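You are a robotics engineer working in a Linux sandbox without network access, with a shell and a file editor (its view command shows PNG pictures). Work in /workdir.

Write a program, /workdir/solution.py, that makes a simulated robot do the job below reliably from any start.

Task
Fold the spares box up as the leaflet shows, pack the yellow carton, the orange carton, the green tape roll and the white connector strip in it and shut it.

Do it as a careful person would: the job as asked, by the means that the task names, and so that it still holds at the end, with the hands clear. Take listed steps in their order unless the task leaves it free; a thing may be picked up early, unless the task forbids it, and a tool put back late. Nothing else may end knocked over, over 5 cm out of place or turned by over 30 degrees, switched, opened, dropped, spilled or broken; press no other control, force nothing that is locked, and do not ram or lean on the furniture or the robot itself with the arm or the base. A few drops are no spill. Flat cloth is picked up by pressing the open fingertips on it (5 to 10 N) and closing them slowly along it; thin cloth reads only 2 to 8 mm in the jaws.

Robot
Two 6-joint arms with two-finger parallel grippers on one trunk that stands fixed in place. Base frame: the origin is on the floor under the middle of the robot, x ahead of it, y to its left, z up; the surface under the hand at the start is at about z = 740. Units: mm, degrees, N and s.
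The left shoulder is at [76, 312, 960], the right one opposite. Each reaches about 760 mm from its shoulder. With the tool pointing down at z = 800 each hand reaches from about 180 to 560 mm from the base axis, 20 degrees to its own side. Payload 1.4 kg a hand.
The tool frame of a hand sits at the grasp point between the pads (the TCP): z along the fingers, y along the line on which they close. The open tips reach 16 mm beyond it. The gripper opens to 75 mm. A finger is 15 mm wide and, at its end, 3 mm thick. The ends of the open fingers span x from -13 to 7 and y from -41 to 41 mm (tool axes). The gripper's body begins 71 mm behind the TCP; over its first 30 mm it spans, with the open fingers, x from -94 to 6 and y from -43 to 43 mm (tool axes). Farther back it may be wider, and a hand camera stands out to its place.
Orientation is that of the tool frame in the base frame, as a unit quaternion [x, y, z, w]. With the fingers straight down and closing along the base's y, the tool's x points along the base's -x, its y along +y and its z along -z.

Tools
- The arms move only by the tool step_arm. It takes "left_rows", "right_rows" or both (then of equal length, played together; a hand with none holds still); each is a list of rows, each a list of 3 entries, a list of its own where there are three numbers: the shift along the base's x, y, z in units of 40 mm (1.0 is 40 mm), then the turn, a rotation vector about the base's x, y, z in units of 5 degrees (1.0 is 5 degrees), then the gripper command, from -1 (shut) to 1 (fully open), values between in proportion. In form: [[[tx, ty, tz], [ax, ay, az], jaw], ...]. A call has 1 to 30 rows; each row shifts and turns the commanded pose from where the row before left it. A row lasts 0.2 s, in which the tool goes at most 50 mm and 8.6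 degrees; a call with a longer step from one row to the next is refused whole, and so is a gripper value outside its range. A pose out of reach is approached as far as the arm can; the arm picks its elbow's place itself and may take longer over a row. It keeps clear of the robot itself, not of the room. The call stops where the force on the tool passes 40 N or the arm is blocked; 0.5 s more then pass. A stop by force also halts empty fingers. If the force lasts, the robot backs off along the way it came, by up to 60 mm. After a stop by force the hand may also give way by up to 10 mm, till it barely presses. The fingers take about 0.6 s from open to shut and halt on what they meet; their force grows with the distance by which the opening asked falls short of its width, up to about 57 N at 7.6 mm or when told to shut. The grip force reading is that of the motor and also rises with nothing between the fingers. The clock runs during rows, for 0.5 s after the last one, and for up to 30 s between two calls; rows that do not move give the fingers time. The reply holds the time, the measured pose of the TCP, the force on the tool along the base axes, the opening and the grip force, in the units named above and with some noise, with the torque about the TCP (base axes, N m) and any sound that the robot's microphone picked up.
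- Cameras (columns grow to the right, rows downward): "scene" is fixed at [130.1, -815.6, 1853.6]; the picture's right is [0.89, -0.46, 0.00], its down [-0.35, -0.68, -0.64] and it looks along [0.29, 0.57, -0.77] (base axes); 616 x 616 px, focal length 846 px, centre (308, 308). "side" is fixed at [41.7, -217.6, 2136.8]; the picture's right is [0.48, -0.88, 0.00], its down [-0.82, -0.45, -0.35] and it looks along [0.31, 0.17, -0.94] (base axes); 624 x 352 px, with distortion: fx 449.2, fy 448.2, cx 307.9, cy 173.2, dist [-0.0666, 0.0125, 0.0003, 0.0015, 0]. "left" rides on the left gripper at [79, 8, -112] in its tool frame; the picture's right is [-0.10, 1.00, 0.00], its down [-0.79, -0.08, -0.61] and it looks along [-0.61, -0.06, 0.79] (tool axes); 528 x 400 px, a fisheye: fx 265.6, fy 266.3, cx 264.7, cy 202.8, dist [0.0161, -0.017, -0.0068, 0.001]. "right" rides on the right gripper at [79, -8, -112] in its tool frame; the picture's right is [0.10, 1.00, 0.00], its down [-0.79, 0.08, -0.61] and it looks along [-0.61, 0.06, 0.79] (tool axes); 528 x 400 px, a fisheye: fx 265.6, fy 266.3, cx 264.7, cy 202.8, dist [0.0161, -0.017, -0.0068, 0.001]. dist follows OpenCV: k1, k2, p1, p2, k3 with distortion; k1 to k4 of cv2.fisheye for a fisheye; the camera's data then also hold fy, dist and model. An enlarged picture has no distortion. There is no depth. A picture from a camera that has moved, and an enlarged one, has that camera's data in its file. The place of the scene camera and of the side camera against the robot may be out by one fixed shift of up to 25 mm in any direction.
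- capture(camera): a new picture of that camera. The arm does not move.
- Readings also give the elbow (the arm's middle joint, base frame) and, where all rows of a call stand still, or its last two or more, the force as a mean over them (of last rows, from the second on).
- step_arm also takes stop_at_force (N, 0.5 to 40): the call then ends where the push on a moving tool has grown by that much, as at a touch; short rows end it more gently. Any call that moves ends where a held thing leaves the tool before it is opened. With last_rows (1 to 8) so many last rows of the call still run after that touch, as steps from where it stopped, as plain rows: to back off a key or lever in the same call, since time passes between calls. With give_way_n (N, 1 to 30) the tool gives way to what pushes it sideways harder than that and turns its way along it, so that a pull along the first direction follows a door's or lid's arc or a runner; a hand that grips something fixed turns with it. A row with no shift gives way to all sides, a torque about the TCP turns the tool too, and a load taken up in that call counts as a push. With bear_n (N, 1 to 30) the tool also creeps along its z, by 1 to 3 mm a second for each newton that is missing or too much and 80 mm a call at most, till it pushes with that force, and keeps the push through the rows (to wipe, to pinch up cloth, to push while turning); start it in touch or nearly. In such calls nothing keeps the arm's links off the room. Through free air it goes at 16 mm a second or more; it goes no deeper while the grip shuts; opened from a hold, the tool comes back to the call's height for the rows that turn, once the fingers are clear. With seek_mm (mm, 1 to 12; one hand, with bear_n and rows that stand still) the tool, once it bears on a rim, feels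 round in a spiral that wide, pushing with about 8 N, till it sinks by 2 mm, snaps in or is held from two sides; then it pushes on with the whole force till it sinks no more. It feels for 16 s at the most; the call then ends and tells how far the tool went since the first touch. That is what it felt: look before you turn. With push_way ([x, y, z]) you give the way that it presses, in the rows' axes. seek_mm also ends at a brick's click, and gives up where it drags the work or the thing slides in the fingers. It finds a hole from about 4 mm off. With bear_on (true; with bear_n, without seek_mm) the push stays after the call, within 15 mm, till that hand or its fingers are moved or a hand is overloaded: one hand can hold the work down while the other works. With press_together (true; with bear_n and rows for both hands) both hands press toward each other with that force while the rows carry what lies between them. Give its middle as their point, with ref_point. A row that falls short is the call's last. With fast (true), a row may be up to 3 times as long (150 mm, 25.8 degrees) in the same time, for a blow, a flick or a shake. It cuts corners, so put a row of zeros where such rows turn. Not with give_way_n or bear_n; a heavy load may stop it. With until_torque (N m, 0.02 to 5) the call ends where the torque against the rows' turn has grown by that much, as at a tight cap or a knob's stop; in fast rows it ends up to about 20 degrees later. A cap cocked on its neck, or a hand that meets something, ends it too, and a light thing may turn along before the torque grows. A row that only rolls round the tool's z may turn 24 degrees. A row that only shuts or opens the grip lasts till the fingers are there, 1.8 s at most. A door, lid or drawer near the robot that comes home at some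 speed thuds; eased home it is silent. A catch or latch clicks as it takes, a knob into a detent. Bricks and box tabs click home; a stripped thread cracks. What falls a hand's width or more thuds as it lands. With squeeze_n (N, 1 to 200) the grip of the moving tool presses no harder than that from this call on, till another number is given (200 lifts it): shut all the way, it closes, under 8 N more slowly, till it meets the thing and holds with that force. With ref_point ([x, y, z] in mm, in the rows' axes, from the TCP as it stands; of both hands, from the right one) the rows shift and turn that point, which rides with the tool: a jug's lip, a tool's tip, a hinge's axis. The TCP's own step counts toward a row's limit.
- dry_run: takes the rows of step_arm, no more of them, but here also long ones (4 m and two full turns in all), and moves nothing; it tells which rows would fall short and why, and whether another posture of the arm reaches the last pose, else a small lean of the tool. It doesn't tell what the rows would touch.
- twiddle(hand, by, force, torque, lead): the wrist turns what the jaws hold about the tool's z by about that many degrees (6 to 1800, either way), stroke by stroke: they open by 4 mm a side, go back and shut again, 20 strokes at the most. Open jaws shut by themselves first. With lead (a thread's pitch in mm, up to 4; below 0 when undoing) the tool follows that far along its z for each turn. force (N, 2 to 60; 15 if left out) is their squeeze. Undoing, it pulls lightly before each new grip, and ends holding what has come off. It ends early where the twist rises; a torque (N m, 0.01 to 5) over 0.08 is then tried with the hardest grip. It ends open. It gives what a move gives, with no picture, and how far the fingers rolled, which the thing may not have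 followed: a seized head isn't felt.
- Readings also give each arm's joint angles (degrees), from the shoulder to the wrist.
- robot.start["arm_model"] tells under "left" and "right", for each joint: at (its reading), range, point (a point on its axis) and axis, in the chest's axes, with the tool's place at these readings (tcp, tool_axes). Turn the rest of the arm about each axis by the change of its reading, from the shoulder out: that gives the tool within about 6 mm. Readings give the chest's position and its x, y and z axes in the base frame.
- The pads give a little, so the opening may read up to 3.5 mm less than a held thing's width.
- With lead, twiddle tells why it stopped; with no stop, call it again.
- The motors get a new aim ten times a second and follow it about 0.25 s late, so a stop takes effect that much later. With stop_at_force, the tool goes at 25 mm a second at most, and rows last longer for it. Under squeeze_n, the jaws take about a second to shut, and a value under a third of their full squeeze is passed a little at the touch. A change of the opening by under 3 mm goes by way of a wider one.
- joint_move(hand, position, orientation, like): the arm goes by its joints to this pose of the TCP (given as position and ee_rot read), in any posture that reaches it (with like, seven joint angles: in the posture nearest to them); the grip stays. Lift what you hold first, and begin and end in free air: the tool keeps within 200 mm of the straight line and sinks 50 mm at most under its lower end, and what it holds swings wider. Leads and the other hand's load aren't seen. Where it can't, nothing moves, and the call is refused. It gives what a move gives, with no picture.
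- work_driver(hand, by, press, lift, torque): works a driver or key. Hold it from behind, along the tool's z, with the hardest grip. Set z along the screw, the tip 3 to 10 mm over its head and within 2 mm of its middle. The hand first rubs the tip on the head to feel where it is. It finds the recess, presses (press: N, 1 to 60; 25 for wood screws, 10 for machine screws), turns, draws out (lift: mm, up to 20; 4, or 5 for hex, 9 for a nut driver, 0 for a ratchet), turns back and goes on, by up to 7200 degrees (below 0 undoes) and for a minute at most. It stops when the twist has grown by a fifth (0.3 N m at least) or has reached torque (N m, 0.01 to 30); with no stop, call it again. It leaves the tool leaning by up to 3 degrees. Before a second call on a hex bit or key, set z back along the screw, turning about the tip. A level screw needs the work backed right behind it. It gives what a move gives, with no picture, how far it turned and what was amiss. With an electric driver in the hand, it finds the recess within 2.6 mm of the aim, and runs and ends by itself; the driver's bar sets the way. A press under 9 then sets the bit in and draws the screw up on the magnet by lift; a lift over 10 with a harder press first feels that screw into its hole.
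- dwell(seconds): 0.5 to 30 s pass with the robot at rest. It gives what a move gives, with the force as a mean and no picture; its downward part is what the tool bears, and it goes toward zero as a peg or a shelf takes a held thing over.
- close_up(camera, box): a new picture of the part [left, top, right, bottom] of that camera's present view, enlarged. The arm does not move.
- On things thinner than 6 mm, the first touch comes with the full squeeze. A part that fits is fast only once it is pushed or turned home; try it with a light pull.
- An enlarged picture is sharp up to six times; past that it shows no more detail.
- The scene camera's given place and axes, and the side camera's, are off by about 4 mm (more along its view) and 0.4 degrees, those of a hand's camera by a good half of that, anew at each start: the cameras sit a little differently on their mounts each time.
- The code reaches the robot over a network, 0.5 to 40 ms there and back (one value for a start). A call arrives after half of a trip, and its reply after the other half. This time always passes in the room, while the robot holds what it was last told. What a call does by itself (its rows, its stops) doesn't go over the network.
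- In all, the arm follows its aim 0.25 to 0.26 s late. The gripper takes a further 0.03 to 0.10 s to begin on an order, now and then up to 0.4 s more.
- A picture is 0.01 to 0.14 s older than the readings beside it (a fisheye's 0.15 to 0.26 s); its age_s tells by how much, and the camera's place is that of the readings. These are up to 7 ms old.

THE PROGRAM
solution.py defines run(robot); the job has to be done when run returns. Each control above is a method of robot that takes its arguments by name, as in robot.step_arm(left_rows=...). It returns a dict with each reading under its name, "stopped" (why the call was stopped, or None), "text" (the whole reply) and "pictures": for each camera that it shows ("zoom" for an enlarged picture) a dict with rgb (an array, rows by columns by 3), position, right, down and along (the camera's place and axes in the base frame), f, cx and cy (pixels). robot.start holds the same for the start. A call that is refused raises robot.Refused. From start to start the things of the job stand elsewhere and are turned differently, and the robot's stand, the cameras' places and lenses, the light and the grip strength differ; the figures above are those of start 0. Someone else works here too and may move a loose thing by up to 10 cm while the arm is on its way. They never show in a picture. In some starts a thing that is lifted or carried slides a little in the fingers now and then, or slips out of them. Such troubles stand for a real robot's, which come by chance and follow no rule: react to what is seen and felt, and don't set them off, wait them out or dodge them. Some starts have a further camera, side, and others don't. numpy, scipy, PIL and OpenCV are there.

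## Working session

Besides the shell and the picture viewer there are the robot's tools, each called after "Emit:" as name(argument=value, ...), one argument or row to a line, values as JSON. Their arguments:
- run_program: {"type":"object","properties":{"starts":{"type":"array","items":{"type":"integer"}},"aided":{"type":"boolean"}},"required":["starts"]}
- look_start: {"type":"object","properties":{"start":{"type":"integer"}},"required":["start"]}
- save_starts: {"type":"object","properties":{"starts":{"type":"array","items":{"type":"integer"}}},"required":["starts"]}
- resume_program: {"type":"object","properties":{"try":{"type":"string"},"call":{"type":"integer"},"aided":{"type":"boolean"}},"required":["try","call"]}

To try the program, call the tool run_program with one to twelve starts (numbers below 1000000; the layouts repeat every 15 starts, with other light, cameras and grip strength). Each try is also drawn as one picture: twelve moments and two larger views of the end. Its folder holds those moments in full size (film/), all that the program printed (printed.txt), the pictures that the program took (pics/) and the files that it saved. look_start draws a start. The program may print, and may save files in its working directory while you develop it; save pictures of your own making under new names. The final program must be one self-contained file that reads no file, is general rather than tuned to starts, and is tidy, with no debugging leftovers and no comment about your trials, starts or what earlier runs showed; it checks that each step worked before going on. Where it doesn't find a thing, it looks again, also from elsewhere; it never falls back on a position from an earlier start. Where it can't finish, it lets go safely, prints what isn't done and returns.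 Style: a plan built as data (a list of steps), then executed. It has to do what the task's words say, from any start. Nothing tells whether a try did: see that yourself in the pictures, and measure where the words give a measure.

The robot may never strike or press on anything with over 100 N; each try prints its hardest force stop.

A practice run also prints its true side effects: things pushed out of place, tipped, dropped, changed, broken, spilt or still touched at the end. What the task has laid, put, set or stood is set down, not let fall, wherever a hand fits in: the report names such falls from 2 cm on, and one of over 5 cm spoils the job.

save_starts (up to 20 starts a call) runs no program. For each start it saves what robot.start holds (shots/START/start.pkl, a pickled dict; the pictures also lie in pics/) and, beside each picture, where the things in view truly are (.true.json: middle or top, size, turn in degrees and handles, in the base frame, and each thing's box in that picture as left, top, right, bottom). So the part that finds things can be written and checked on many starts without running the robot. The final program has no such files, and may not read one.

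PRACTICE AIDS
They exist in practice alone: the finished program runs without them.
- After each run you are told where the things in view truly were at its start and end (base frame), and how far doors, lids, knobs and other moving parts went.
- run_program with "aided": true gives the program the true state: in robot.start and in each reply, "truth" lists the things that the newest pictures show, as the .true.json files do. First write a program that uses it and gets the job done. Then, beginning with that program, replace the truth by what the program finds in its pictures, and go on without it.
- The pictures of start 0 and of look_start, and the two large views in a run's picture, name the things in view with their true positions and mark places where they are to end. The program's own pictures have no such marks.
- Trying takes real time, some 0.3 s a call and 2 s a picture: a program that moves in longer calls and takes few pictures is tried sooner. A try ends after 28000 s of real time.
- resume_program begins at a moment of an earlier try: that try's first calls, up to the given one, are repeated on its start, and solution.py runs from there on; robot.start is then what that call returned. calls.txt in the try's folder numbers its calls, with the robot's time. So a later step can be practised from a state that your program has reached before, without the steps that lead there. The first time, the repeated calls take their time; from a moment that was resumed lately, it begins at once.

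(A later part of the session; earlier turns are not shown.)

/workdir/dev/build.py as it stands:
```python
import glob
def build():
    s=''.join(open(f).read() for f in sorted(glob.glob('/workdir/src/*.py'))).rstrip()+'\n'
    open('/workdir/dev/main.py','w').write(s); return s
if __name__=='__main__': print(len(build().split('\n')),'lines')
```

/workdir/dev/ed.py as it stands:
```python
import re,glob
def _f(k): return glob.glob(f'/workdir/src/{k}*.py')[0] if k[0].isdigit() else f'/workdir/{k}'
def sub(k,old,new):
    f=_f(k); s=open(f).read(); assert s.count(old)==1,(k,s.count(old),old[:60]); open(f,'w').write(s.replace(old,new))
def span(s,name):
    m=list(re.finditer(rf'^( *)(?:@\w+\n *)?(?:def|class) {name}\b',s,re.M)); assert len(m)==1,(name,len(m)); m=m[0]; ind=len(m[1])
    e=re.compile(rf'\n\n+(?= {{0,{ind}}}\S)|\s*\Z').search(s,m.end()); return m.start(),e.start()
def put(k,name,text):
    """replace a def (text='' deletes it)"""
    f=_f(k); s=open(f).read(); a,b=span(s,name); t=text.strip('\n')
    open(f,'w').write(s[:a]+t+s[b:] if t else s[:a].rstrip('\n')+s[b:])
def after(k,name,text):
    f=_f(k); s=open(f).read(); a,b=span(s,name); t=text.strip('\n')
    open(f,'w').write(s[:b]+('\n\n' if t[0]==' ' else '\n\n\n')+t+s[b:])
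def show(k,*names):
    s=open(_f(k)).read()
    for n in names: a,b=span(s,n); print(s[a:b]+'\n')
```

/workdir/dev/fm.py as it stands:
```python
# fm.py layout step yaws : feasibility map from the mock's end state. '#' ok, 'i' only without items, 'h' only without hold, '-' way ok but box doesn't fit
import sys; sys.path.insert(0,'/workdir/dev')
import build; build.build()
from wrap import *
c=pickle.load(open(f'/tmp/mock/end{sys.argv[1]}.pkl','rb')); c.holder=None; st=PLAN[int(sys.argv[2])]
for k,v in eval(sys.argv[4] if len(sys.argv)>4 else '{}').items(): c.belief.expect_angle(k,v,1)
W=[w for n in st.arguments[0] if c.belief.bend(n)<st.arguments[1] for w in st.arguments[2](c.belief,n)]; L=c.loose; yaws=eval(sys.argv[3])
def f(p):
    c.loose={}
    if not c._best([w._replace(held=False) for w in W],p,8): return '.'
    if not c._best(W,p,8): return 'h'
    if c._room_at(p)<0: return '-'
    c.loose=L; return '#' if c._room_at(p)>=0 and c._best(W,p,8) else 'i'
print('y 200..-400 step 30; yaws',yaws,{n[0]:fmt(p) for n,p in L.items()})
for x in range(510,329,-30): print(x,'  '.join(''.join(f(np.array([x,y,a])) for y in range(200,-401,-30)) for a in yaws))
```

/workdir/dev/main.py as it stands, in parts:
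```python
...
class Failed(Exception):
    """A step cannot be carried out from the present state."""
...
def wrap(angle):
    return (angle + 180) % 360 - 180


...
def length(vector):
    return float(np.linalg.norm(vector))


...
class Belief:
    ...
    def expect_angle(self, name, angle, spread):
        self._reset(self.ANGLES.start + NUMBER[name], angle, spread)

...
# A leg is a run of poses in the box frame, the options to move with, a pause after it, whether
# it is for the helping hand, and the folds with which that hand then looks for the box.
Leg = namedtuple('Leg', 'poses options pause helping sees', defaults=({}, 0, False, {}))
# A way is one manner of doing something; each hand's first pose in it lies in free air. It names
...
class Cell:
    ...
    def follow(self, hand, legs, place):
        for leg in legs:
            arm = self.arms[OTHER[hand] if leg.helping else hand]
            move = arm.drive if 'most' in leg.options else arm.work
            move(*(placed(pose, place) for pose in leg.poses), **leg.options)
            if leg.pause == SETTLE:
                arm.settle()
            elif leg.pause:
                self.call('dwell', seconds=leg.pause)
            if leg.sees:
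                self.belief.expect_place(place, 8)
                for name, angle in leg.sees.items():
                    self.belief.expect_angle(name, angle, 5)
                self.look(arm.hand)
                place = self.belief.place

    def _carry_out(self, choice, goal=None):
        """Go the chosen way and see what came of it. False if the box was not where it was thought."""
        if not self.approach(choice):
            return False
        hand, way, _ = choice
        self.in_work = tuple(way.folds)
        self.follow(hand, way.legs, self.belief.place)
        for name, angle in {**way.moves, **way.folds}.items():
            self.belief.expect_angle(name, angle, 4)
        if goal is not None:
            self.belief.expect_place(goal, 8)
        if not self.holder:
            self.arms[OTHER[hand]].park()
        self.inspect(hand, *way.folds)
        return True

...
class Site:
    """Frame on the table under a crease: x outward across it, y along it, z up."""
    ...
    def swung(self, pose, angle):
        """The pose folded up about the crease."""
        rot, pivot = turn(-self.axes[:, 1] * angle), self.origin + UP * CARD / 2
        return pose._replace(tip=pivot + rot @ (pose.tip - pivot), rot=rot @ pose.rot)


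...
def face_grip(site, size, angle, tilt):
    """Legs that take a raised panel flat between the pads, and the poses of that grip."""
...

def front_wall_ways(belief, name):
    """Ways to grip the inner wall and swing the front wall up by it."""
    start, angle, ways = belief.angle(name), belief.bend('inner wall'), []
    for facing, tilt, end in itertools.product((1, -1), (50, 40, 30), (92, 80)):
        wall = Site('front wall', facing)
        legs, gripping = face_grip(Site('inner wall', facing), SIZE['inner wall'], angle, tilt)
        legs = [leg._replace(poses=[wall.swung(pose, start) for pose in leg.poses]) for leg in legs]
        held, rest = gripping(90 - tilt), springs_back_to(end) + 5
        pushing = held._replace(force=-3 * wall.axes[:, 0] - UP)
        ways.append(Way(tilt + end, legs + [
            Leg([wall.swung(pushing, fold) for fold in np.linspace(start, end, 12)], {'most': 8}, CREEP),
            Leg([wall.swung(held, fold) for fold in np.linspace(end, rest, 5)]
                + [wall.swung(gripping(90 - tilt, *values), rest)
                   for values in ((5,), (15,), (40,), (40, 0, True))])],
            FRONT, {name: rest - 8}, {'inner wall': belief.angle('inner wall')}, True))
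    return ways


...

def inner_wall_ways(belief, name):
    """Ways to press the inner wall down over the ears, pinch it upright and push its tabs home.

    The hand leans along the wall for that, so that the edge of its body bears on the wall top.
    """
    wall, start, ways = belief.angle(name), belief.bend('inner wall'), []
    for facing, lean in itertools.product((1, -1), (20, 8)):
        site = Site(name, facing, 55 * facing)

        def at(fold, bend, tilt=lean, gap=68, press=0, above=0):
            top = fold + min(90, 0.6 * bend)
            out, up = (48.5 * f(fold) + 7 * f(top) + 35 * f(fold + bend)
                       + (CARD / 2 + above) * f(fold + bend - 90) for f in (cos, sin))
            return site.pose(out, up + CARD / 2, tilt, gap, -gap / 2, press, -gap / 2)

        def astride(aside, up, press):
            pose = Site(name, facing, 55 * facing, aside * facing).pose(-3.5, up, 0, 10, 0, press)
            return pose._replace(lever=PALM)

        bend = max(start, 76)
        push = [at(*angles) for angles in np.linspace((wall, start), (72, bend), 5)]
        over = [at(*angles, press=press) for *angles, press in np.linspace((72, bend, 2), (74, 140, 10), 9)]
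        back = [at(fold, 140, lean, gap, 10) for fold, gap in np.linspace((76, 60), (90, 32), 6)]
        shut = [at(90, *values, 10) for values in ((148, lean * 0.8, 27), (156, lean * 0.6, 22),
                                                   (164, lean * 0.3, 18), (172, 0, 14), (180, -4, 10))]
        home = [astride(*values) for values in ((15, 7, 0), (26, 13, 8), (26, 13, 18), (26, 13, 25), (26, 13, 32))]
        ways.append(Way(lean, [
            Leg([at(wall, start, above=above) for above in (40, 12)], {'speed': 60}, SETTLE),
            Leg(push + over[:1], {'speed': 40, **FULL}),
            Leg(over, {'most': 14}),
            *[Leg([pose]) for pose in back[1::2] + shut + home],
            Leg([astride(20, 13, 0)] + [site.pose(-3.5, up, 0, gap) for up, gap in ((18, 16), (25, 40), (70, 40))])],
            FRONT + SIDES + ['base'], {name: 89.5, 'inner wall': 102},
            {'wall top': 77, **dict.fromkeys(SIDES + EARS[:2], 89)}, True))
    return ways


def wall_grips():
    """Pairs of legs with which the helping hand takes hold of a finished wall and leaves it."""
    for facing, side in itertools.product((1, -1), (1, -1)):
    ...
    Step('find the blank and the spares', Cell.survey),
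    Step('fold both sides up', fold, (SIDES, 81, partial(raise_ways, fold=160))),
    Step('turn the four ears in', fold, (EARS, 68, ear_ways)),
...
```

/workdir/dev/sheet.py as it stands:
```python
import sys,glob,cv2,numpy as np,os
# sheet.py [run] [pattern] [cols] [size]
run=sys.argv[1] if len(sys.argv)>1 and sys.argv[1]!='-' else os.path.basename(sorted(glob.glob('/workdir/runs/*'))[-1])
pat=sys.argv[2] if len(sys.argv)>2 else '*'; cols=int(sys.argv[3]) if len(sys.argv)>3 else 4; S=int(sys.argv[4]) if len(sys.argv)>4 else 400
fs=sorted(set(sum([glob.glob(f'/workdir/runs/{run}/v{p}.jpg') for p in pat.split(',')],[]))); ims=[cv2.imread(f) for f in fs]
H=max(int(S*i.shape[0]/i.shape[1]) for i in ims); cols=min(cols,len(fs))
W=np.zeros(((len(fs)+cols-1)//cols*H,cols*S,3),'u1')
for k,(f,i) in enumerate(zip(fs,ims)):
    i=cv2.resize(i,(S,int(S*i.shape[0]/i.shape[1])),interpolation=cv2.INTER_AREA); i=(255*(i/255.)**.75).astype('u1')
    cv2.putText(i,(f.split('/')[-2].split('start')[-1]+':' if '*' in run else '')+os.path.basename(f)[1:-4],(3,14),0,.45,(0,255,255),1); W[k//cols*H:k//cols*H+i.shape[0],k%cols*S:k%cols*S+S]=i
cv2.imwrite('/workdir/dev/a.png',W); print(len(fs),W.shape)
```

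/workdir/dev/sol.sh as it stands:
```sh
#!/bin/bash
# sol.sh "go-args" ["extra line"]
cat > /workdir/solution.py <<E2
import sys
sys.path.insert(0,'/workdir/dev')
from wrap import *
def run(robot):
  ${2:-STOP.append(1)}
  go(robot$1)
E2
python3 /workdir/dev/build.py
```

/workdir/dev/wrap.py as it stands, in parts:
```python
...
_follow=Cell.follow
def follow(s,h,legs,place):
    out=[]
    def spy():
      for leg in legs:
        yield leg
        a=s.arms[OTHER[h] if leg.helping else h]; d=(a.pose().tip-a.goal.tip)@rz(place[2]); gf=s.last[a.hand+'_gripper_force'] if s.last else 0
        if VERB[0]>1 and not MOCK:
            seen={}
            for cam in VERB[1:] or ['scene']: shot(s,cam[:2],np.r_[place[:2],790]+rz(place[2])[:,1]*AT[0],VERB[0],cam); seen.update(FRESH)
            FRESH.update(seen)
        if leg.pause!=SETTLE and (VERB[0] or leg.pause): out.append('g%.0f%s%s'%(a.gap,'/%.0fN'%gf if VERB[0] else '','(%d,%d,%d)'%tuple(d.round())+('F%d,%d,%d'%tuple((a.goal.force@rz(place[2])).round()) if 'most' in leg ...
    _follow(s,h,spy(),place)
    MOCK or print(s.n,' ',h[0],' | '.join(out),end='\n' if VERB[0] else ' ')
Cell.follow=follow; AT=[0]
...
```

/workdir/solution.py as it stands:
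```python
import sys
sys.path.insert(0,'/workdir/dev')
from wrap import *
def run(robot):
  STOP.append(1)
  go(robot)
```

```bash
cd /workdir/dev && export OMP_NUM_THREADS=1 OPENBLAS_NUM_THREADS=1; python3 - <<'EOF'
from ed import *
put('70','front_wall_ways','''
def front_wall_ways(belief, name):
    """Ways to grip the inner wall and swing the front wall up by it."""
    start, angle, ways = belief.angle(name), belief.bend('inner wall'), []
    for facing, tilt, bend in itertools.product((1, -1), (50, 40, 30), (40, 25, 10)):
        wall = Site(name, facing)
        legs, gripping = face_grip(Site('inner wall', facing), SIZE['inner wall'], angle, tilt)
        legs = [leg._replace(poses=[wall.swung(pose, start) for pose in leg.poses]) for leg in legs]
        ways.append(Way(tilt + bend / 2, legs + [
            Leg([wall.swung(gripping(inner)._replace(force=-3 * wall.axes[:, 0] - UP), fold)
                 for fold, inner in np.linspace((start, 90 - tilt), (92, bend), 12)], {'most': 8}, CREEP),
            Leg([wall.swung(gripping(inner), fold) for fold, inner in np.linspace((92, bend), (58, 32), 5)]
                + [wall.swung(gripping(32, *values), 58) for values in ((5,), (15,), (40,), (40, 0, True))])],
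            FRONT, {name: 52, 'inner wall': 30}, held=True))
    return ways
''')
EOF
python3 fm.py 3 4 130,145,160,175,200; python3 fm.py 4 4 130,145,160,175,200; ./sol.sh ",'085',182,first=1,verb={6:[110,'side']},last=6" "STOP.append(1); AT[0]=-70"
```

```text
y 200..-400 step 30; yaws (130, 145, 160, 175, 200) {'y': '408,240,51', 'o': '526,210,6', 'g': '401,169,42', 'w': '594,151,125'}
510 .....................  .....................  .....................  .....................  ................hhhhh
480 .....................  .....................  .....................  .....................  ...............hhhhhh
450 .....................  .....................  .....................  .....ii.............h  ..iiiii.......hhhhhhh
420 .....................  .....................  ....iii..............  ....iiii..........hhh  .iiiiiii#....hhhhhhhh
390 .....................  .....................  ....iiiii............  ....iiiii........hhhh  .iiiiiiii#...hhhhhhhh
360 .....................  ......h..............  ....------.........hh  ....iiiii#......hhhhh  .....................
330 .....................  ...hhhhhhh...........  ...--------.......hhh  .----------.....hhhhh  .....................
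y 200..-400 step 30; yaws (130, 145, 160, 175, 200) {'y': '478,228,41', 'o': '454,68,119', 'g': '588,177,196', 'w': '610,53,63'}
510 .....................  .....................  .....................  .....................  ................hhhhh
480 .....................  .....................  .....................  .....................  ...ii..........hhhhhh
450 .....................  .....................  .....................  .....i..............h  ...iiii.......hhhhhhh
420 .....................  .....................  .....--..............  .....i#i..........hhh  ..iii##i.....hhhhhhhh
390 .....................  .....................  ....-----............  ...------........hhhh  ---------....hhhhhhhh
360 .....................  ......h..............  ....------.........hh  ...-------......hhhhh  .....................
330 .....................  ...hhhhhhh...........  ..--------........hhh  ...--------....hhhhhh  .....................
1914 lines
```

Emit:
resume_program(
  try="085_start0",
  call=182,
  aided=true,
)

```text
start 0: the program ran to its end; ended at 755 s after 154 calls; force stops 4, the hardest at 40 N; side effects: none; picture: runs/086_start0/film.png
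truly, at the start (base frame, mm): spares box middle [489.0, -187.0, 741.0], turned 19.0 degrees; yellow carton middle [335.0, 202.0, 749.0], turned -115.0 degrees; spares box inside top [488.0, -185.0, 743.0], turned 19.0 degrees; orange carton middle [475.0, 176.0, 749.0], turned -90.0 degrees; green tape roll middle [645.0, 43.0, 749.0], turned 128.0 degrees; white connector strip middle [571.0, 167.0, 748.0], turned -160.0 degrees; ring burr middle [355.0, 540.0, 752.0], turned -90.0 degrees; spares box left back ear middle [350.0, -124.0, 741.0], turned to 0.0 degrees (shut 90.0, open 0.0); brass thumb nut middle [355.0, 465.0, 747.0], turned -90.0 degrees; spares box left lid wing middle [325.0, -22.0, 741.0], turned to 0.0 degrees (shut 90.0, open 0.0); coffee grinder middle [495.0, 465.0, 808.0], turned -90.0 degrees; spares box left side middle [384.0, -223.0, 741.0], turned to 0.0 degrees (shut 90.0, open 0.0); rusty burr middle [355.0, 375.0, 755.0], turned -90.0 degrees; spares box back wall middle [454.0, -87.0, 741.0], turned to -0.0 degrees (shut 90.0, open 0.0); spares box lid middle [421.0, 8.0, 741.0], turned to 0.0 degrees (shut 90.0, open 0.0); hopper lid middle [470.0, 625.0, 754.0], turned -90.0 degrees
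truly, at the end (base frame, mm): spares box middle [374.0, -199.0, 742.0], turned 18.0 degrees; yellow carton middle [335.0, 202.0, 749.0], turned -115.0 degrees; spares box inside top [373.0, -197.0, 743.0], turned 18.0 degrees; orange carton middle [475.0, 176.0, 749.0], turned -90.0 degrees; green tape roll middle [645.0, 43.0, 749.0], turned 128.0 degrees; white connector strip middle [571.0, 167.0, 748.0], turned -160.0 degrees; spares box right side middle [462.0, -169.0, 765.0], turned to 74.2 degrees (shut 90.0, open 0.0); spares box right back ear middle [430.0, -69.0, 764.0], turned to -0.9 degrees (shut 90.0, open 0.0); spares box right front ear middle [496.0, -271.0, 764.0], turned to -1.0 degrees (shut 90.0, open 0.0); spares box left side middle [284.0, -228.0, 764.0], turned to 71.5 degrees (shut 90.0, open 0.0); spares box front wall middle [407.0, -299.0, 742.0], turned to 0.2 degrees (shut 90.0, open 0.0); spares box back wall middle [341.0, -98.0, 742.0], turned to -0.0 degrees (shut 90.0, open 0.0); spares box wall top middle [416.0, -325.0, 742.0], turned to -0.1 degrees (shut 90.0, open 0.0); spares box left back ear middle [252.0, -128.0, 764.0], turned to 0.2 degrees (shut 90.0, open 0.0); spares box left front ear middle [318.0, -330.0, 764.0], turned to 0.1 degrees (shut 90.0, open 0.0); spares box inner wall middle [424.0, -351.0, 742.0], turned to -0.1 degrees (shut 90.0, open 0.0)
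truly, parts that move: spares box left back ear turns from 90 (shut) to 0 (open) degrees: 0 at the start, 0 to 0.4 on the way, 0.2 at the end; spares box left lid wing turns from 90 (shut) to 0 (open) degrees: 0 at the start, 0 to 0.1 on the way, 0 at the end; spares box left side turns from 90 (shut) to 0 (open) degrees: 0 at the start, 0 to 121.9 on the way, 71.5 at the end; spares box back wall turns from 90 (shut) to 0 (open) degrees: -0 at the start, -0.3 to 0.3 on the way, -0 at the end; spares box lid turns from 90 (shut) to 0 (open) degrees: 0 at the start, 0 to 0 on the way, 0 at the end; spares box left front ear turns from 90 (shut) to 0 (open) degrees: -0 at the start, -0 to 0.3 on the way, 0.1 at the end; spares box front wall turns from 90 (shut) to 0 (open) degrees: -0 at the start, -0 to 0.6 on the way, 0.2 at the end; spares box wall top turns from 90 (shut) to 0 (open) degrees: -0 at the start, -0.1 to -0 on the way, -0.1 at the end
[r rs m480]    !! 191 row 4 (right): force 40 N  
196   r g18 rs121 199 seen 435,-179,22 /435,-182,22 t0 rs=72/71 [117. 137.]
[r rs m480]    !! 208 row 10 (right): the arm was blocked (hand on something outside) 
   !! 210 row 3 (right): the arm was blocked (hand on something outside) 
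215   r g16 rs98 218 seen 414,-184,20 /410,-188,20 t0 rs=76/73 [118.5 142.5]
[r rs m480] 230   r g18 rs121 232 seen 406,-187,20 /405,-190,20 t0 rs=74/73 [120.5 156.5]
[r rs m480]    !! 241 row 10 (right): the arm was blocked (hand on something outside) 
   !! 243 row 3 (right): the arm was blocked (hand on something outside) 
248   r g16 rs98 250 seen 381,-194,19 /381,-197,19 t0 rs=79/73 [130.5 160. ]
[r ls m480] 262   r g18 ls120 264 seen 385,-192,20 /388,-195,20 t0 ls=71/72 [172. 206.]
[r ls m480] 276   r g18 ls122 278 seen 385,-193,20 /390,-195,20 t0 ls=72/72 [175.  197.5]
[r ls m480] 290   r g16 ls122 292 seen 389,-193,20 /394,-195,20 t0 ls=70/72 [186. 215.]
[r ls m480] 304   r g17 ls121 306 seen 393,-192,21 /398,-194,21 t0 ls=73/72 [177.  195.5]
[r ls m480] 318   r g17 ls122 320 seen 398,-191,21 /403,-193,22 t0 ls=73/72 [165.5 183. ]
[r rs m480]    !! 329 row 10 (right): the arm was blocked (hand on something outside) 
334   r g16 rs98 336 seen 372,-196,18 /374,-199,18 t0 rs=75/74 [180.5 218.5]

FAILED at 336 the left side does not stay folded
```

```bash
cd /workdir/dev && python3 - <<'EOF'
from ed import *
sub('80',"(SIDES, 81, partial(raise_ways, fold=160))","(SIDES, 64, partial(raise_ways, fold=132))")
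EOF
cat ../runs/068_start14/printed.txt | cut -c1-900; ./sol.sh ",'085',315,verb={6:[110,'side','scene']},last=6" "STOP.append(1); AT[0]=-70; PLAN[6]=PLAN[6]._replace(action=lambda c,n,l,w:c.perform(w(c.belief,n[0])))"
```

```text
no view [ 35.4 -72.7]
no view [ 41.8 -78. ]
no view [ 67.9 -96.9]
no view [ 69.9 -98.2]
no view [ 72.3 -98.5]
no view [ 75.1 -98.2]
no view [ 76.3 -98.6]
no view [ 76.5 -98.8]
no view [ 76.4 -99.1]
no view [ 75.7 -99.3]
no view [ 74.9 -99.5]
   !! 288 row 2 (right): the held thing left the tool  [-1.4  2.2 19. ] [ 2.6 -1.   1.1]
   !! 289 row 2 (right): the held thing left the tool  [ 2.6 -1.   1.1] [ 0.6 -0.1  0.3]
no view [  98. -107.]
no view [  93.7 -107.1]
no view [  93.7 -107.1]
no view [  93.7 -107.1]
   !! 298  ['heard: click, click']
no view [  93.5 -107. ]
no view [  93.6 -107. ]
no view [ 53.1 -86.6]
306   r g68/0N(-2,-1,-3) fw72 wt44 iw32 lfe84 | g68/2N(-1,-4,-10)F1,-5,-6 fw87 wt64 iw90 lfe89 | g55/1N(-2,-4,-14) fw88 wt63 iw92 lfe89 | g43/1N(-3,-3,-15) fw88 wt62 iw90 lfe89 | g33/1N(-4,-3,-15) fw88 wt62 iw90 lfe89 | g27/1N(-4,-4,-16) fw88 wt62 iw97 lfe89 | g22/1N(-4,-3,-16) fw89 wt63 iw102 lfe90 | g18/2N(-2,-3,-16) fw89 wt64 iw106 lfe90 | g14/0N(-2,-2,-15) fw90 wt64 iw111 lfe90 | g11/3N(-2,-1,-15) fw90 wt65 iw115 lfe90 | g9/23N(6,-2,-6) fw90 wt62 iw118 lfe90 | g10/2N(31,0,-12) fw90 wt70 iw109 lfe90 | g10/2N(35,0,-15) fw90 wt78 iw102 lfe90 | g10/2N(35,0,-16) fw90 wt80 iw100 lfe90 | g10/2N(35,0,-19) fw90 wt80 iw100 lfe90 | g10/2N(17,0,-10) fw90 wt80 iw100 lfe90 | g40/0N(2,1,0) fw90 wt78 iw101 lfe90
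1
308 seen 464,-273,-17 /469,-273,-15 t0 l=0/0 [108. 176.]
CK 308 
1914 lines
```

Emit:
resume_program(
  try="085_start0",
  call=315,
  aided=true,
)

```text
start 0: the program ran to its end; ended at 841 s after 90 calls; force stops 7, the hardest at 43 N; side effects: sb box inner is still touched; sb box lid is still touched; picture: runs/087_start0/film.png
truly, at the start (base frame, mm): spares box middle [489.0, -187.0, 741.0], turned 19.0 degrees; yellow carton middle [335.0, 202.0, 749.0], turned -115.0 degrees; spares box inside top [488.0, -185.0, 743.0], turned 19.0 degrees; orange carton middle [475.0, 176.0, 749.0], turned -90.0 degrees; green tape roll middle [645.0, 43.0, 749.0], turned 128.0 degrees; white connector strip middle [571.0, 167.0, 748.0], turned -160.0 degrees; ring burr middle [355.0, 540.0, 752.0], turned -90.0 degrees; spares box left back ear middle [350.0, -124.0, 741.0], turned to 0.0 degrees (shut 90.0, open 0.0); brass thumb nut middle [355.0, 465.0, 747.0], turned -90.0 degrees; spares box left lid wing middle [325.0, -22.0, 741.0], turned to 0.0 degrees (shut 90.0, open 0.0); coffee grinder middle [495.0, 465.0, 808.0], turned -90.0 degrees; spares box left side middle [384.0, -223.0, 741.0], turned to 0.0 degrees (shut 90.0, open 0.0); rusty burr middle [355.0, 375.0, 755.0], turned -90.0 degrees; spares box back wall middle [454.0, -87.0, 741.0], turned to -0.0 degrees (shut 90.0, open 0.0); spares box lid middle [421.0, 8.0, 741.0], turned to 0.0 degrees (shut 90.0, open 0.0); hopper lid middle [470.0, 625.0, 754.0], turned -90.0 degrees
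truly, at the end (base frame, mm): spares box middle [388.0, -203.0, 742.0], turned 12.0 degrees; yellow carton middle [335.0, 202.0, 749.0], turned -115.0 degrees; spares box inside top [388.0, -202.0, 743.0], turned 12.0 degrees; orange carton middle [475.0, 176.0, 749.0], turned -90.0 degrees; green tape roll middle [645.0, 43.0, 749.0], turned 128.0 degrees; white connector strip middle [571.0, 167.0, 748.0], turned -160.0 degrees; spares box lid flap middle [327.0, 93.0, 742.0], turned to 0.3 degrees (shut 90.0, open 0.0); spares box left front ear middle [347.0, -290.0, 766.0], turned to 92.9 degrees (shut 90.0, open 0.0); spares box wall top middle [407.0, -291.0, 789.0], turned to 85.5 degrees (shut 90.0, open 0.0); spares box inner wall middle [401.0, -265.0, 790.0], turned to 19.8 degrees (shut 90.0, open 0.0); spares box lid middle [347.0, -1.0, 741.0], turned to 0.6 degrees (shut 90.0, open 0.0); spares box front wall middle [406.0, -289.0, 765.0], turned to 76.2 degrees (shut 90.0, open 0.0); spares box left side middle [303.0, -221.0, 766.0], turned to 88.6 degrees (shut 90.0, open 0.0); spares box left lid wing middle [248.0, -19.0, 742.0], turned to 0.1 degrees (shut 90.0, open 0.0); spares box right front ear middle [461.0, -266.0, 766.0], turned to 93.9 degrees (shut 90.0, open 0.0); spares box right lid wing middle [444.0, 22.0, 742.0], turned to 0.3 degrees (shut 90.0, open 0.0)
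truly, parts that move: spares box left back ear turns from 90 (shut) to 0 (open) degrees: 0 at the start, 0 to 140 on the way, 82.6 at the end; spares box left lid wing turns from 90 (shut) to 0 (open) degrees: 0 at the start, 0 to 0.1 on the way, 0.1 at the end; spares box left side turns from 90 (shut) to 0 (open) degrees: 0 at the start, 0 to 89 on the way, 88.6 at the end; spares box back wall turns from 90 (shut) to 0 (open) degrees: -0 at the start, -0.9 to 6.8 on the way, -0 at the end; spares box lid turns from 90 (shut) to 0 (open) degrees: 0 at the start, -0.1 to 2 on the way, 0.6 at the end; spares box right side turns from 90 (shut) to 0 (open) degrees: 70.9 at the start, 64.7 to 89.3 on the way, 64.8 at the end; spares box front wall turns from 90 (shut) to 0 (open) degrees: 0.3 at the start, -0.6 to 98.7 on the way, 76.2 at the end; spares box right back ear turns from 90 (shut) to 0 (open) degrees: 1 at the start, 0.9 to 136.2 on the way, 80.3 at the end
[r fw m20 held]    !! 372 row 3 (right): force 40 N   [ 0.7 -1.2 14.2] [-1.6  1.5  4.3]
   !! 379 row 2 (right): force 41 N   [-0.8 -5.9  5. ] [-1.7 -0.4  3.8]
   !! 384 row 3 (right): force 43 N   [ 3.1 -7.8  5.6] [0.  1.2 4.6]
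   !! 389 row 3 (right): force 42 N   [ 3.2 -7.8  7.2] [-0.7  0.8  4.2]
   !! 394 row 3 (right): force 41 N   [-1.9 -4.8  5.1] [0.  1.2 3.7]
   !! 399 row 3 (right): force 40 N   [-1.4 -5.   5.7] [-0.3  1.6  3.9]
   !! 404 row 3 (right): force 41 N   [ 2.8 -7.1  8.4] [1.  0.8 4.7]

FAILED at 405 the right hand met too much force
```

```bash
cd /workdir/dev && python3 - <<'EOF'
from ed import *
sub('dev/wrap.py',"    _follow(s,h,spy(),place)\n    MOCK or print","    try: _follow(s,h,spy(),place)\n    finally: MOCK or print")
EOF
ls ../runs/087_start0/*.jpg | sed 's/.*v0//' | tr '\n' ' '; python3 sheet.py 087_start0 '03[2-4]*_s*' 5 360
```

```text
317_r.jpg 322_ssi.jpg 323_ssc.jpg 325_ssi.jpg 326_ssc.jpg 336_ssi.jpg 337_ssc.jpg 340_ssi.jpg 341_ssc.jpg 343_ssi.jpg 344_ssc.jpg 346_ssi.jpg 347_ssc.jpg 349_ssi.jpg 350_ssc.jpg 352_ssi.jpg 353_ssc.jpg 355_ssi.jpg 356_ssc.jpg 358_ssi.jpg 359_ssc.jpg 361_ssi.jpg 362_ssc.jpg 364_ssi.jpg 365_ssc.jpg 367_ssi.jpg 368_ssc.jpg 370_ssi.jpg 371_ssc.jpg 377_ssi.jpg 378_ssc.jpg 13 (1080, 1800, 3)
```

View /workdir/dev/a.png

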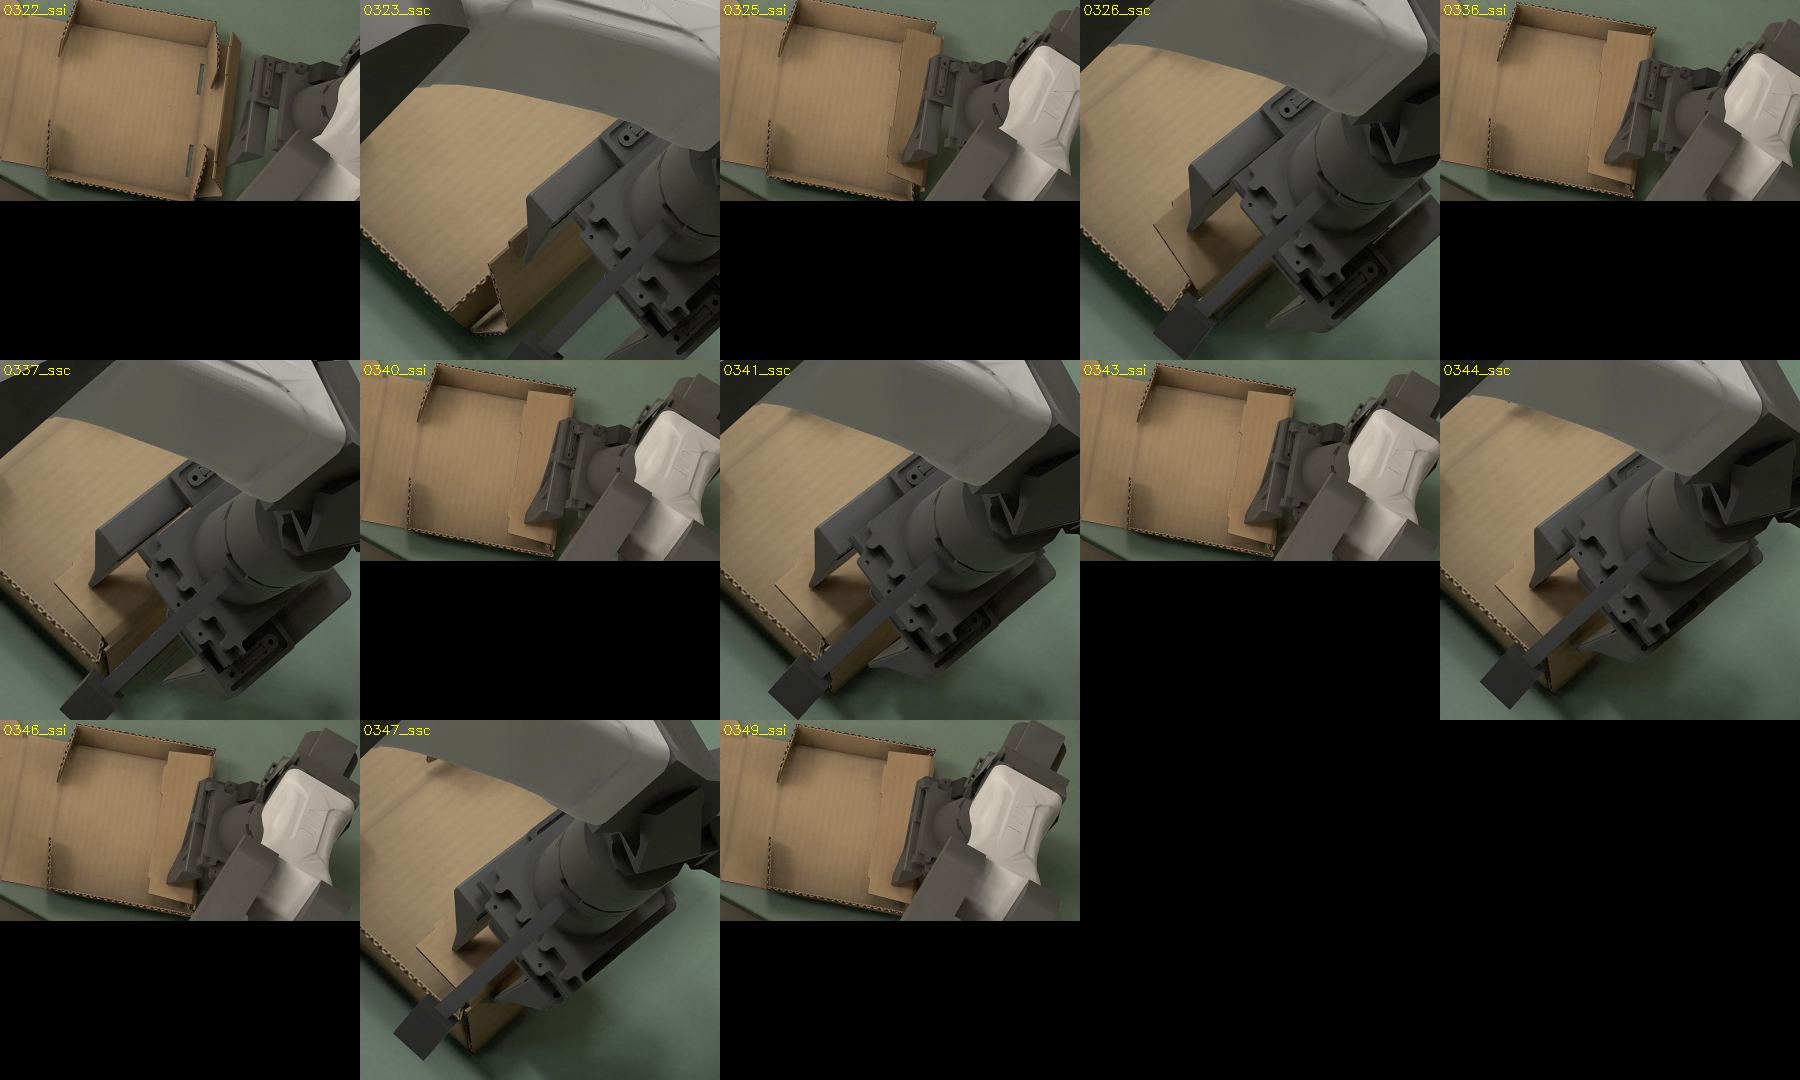

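```bash
cd /workdir/dev && python3 - <<'EOF'
from ed import *
put('70','inner_wall_ways','''
def inner_wall_ways(belief, name):
    """Ways to press the inner wall down over the ears, pinch it upright and push its tabs home.

    The hand leans along the wall for that, so that the edge of its body bears on the wall top.
    """
    wall, start, ways = belief.angle(name), belief.bend('inner wall'), []
    for facing, lean in itertools.product((1, -1), (20, 8)):
        site = Site(name, facing, 55 * facing)

        def at(out, up, gap=68, press=0, tilt=lean):
            return site.pose(out, up, tilt, gap, -gap / 2, press, -gap / 2)

        def on_face(fold, bend, above=0):
            out, up = (48.5 * f(fold) + 7 * f(fold + 0.6 * bend) + 35 * f(fold + bend)
                       + (CARD / 2 + above) * f(fold + bend - 90) for f in (cos, sin))
            return at(out, up + CARD / 2)

        def astride(aside, up, press):
            pose = Site(name, facing, 55 * facing, aside * facing).pose(-3.5, up, 0, 10, 0, press)
            return pose._replace(lever=PALM)

        push = [on_face(*angles) for angles in np.linspace((wall, start), (80, max(start, 72)), 5)]
        over = [at(*values) for values in ((-31, 64, 68, 1), (-34, 56, 62, 2), (-35, 49, 54, 3), (-35, 43, 46, 4),
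                                           (-35, 37, 41, 5), (-34, 31, 37, 6), (-32, 26, 37, 7), (-30, 23, 33, 7))]
        shut = [at(out, up, gap, 5, lean * part) for out, up, gap, part in (
            (-25, 20, 27, 0.8), (-20, 18, 22, 0.6), (-16, 16, 18, 0.3), (-12, 15, 14, 0), (-8.5, 15, 10, -0.2))]
        home = [astride(*values) for values in ((15, 7, 0), (26, 13, 8), (26, 13, 18), (26, 13, 25), (26, 13, 32))]
        ways.append(Way(lean, [
            Leg([on_face(wall, start, above) for above in (40, 12)], {'speed': 60}, SETTLE),
            Leg(push + over[:1], {'speed': 40, **FULL}),
            *[Leg(over[i:i + 2], {'most': 12}) for i in (0, 2, 4)],
            Leg(over[6:], {'most': 12}, within=16),
            *[Leg([pose]) for pose in shut[::2] + home],
            Leg([astride(20, 13, 0)] + [site.pose(-3.5, up, 0, gap) for up, gap in ((18, 16), (25, 40), (70, 40))])],
            FRONT + SIDES + ['base'], {name: 89.5, 'inner wall': 102},
            {'wall top': 77, **dict.fromkeys(SIDES + EARS[:2], 89)}, True))
    return ways
''')
sub('60',"# it is for the helping hand, and the folds with which that hand then looks for the box.\nLeg = namedtuple('Leg', 'poses options pause helping sees', defaults=({}, 0, False, {}))",
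"# it is for the helping hand, the folds with which that hand then looks for the box, and how near\n# to the last pose the hand has to get.\nLeg = namedtuple('Leg', 'poses options pause helping sees within', defaults=({}, 0, False, {}, math.inf))")
sub('60',"            if leg.pause == SETTLE:","            if length(arm.pose().tip - arm.goal.tip) > leg.within:\n                raise Failed('the card does not give way')\n            if leg.pause == SETTLE:")
sub('60',"            self.belief.expect_angle(name, angle, 4)","            self.belief.expect_angle(name, angle, np.clip(abs(angle - self.belief.angle(name)), 4, 10))")
EOF
./sol.sh ",'085',315,verb={6:[110,'side']},last=6" "STOP.append(1); AT[0]=-70; PLAN[6]=PLAN[6]._replace(action=lambda c,n,l,w:c.perform(w(c.belief,n[0])))"; python3 mock.py 0
```

```text
1919 lines
L0 [r fw m20 held] |6 0s| END
```

Emit:
resume_program(
  try="085_start0",
  call=315,
  aided=true,
)

```text
start 0: the program ran to its end; ended at 789 s after 20 calls; force stops 0; side effects: sb box front is still touched; sb box inner is still touched; sb box lid is still touched; picture: runs/088_start0/film.png
truly, at the start (base frame, mm): spares box middle [489.0, -187.0, 741.0], turned 19.0 degrees; yellow carton middle [335.0, 202.0, 749.0], turned -115.0 degrees; spares box inside top [488.0, -185.0, 743.0], turned 19.0 degrees; orange carton middle [475.0, 176.0, 749.0], turned -90.0 degrees; green tape roll middle [645.0, 43.0, 749.0], turned 128.0 degrees; white connector strip middle [571.0, 167.0, 748.0], turned -160.0 degrees; ring burr middle [355.0, 540.0, 752.0], turned -90.0 degrees; spares box left back ear middle [350.0, -124.0, 741.0], turned to 0.0 degrees (shut 90.0, open 0.0); brass thumb nut middle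 [355.0, 465.0, 747.0], turned -90.0 degrees; spares box left lid wing middle [325.0, -22.0, 741.0], turned to 0.0 degrees (shut 90.0, open 0.0); coffee grinder middle [495.0, 465.0, 808.0], turned -90.0 degrees; spares box left side middle [384.0, -223.0, 741.0], turned to 0.0 degrees (shut 90.0, open 0.0); rusty burr middle [355.0, 375.0, 755.0], turned -90.0 degrees; spares box back wall middle [454.0, -87.0, 741.0], turned to -0.0 degrees (shut 90.0, open 0.0); spares box lid middle [421.0, 8.0, 741.0], turned to 0.0 degrees (shut 90.0, open 0.0); hopper lid middle [470.0, 625.0, 754.0], turned -90.0 degrees
truly, at the end (base frame, mm): spares box middle [416.0, -194.0, 741.0], turned 18.0 degrees; yellow carton middle [335.0, 202.0, 749.0], turned -115.0 degrees; spares box inside top [415.0, -193.0, 743.0], turned 18.0 degrees; orange carton middle [475.0, 176.0, 749.0], turned -90.0 degrees; green tape roll middle [645.0, 43.0, 749.0], turned 128.0 degrees; white connector strip middle [571.0, 167.0, 748.0], turned -160.0 degrees; spares box left front ear middle [372.0, -275.0, 770.0], turned to 120.4 degrees (shut 90.0, open 0.0); spares box lid flap middle [325.0, 94.0, 742.0], turned to 0.3 degrees (shut 90.0, open 0.0); spares box lid middle [354.0, 2.0, 741.0], turned to -0.1 degrees (shut 90.0, open 0.0); spares box wall top middle [439.0, -266.0, 792.0], turned to 37.1 degrees (shut 90.0, open 0.0); spares box inner wall middle [431.0, -241.0, 795.0], turned to 47.8 degrees (shut 90.0, open 0.0); spares box front wall middle [440.0, -270.0, 766.0], turned to 94.5 degrees (shut 90.0, open 0.0); spares box left side middle [329.0, -222.0, 765.0], turned to 79.4 degrees (shut 90.0, open 0.0); spares box left lid wing middle [257.0, -25.0, 741.0], turned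 to 0.1 degrees (shut 90.0, open 0.0); spares box right lid wing middle [449.0, 36.0, 742.0], turned to 0.3 degrees (shut 90.0, open 0.0); spares box right front ear middle [498.0, -234.0, 770.0], turned to 122.0 degrees (shut 90.0, open 0.0)
truly, parts that move: spares box left back ear turns from 90 (shut) to 0 (open) degrees: 0 at the start, 0 to 0 on the way, 0 at the end; spares box left lid wing turns from 90 (shut) to 0 (open) degrees: 0 at the start, 0 to 0.1 on the way, 0.1 at the end; spares box left side turns from 90 (shut) to 0 (open) degrees: 0 at the start, 0 to 79.4 on the way, 79.4 at the end; spares box back wall turns from 90 (shut) to 0 (open) degrees: -0 at the start, -0 to -0 on the way, -0 at the end; spares box lid turns from 90 (shut) to 0 (open) degrees: 0 at the start, -0.1 to 0 on the way, -0.1 at the end; spares box lid flap turns from 90 (shut) to 0 (open) degrees: 0.3 at the start, 0.3 to 0.3 on the way, 0.3 at the end; spares box inner wall turns from 90 (shut) to 0 (open) degrees: 17.4 at the start, 17.4 to 47.8 on the way, 47.8 at the end; spares box wall top turns from 90 (shut) to 0 (open) degrees: 38.3 at the start, 37.1 to 43.2 on the way, 37.1 at the end
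[r fw m20 held] 335   r g68/0N(-6,2,0) fw95 wt42 iw26 | g62/0N(-5,1,5)F0,0,-2 fw96 wt42 iw30 | g46/1N(-5,1,14)F1,1,-6 fw96 wt43 iw34 | g38/5N(-7,2,22)F2,3,-14 fw95 wt43 iw37

FAILED at 335 the card does not give way
```

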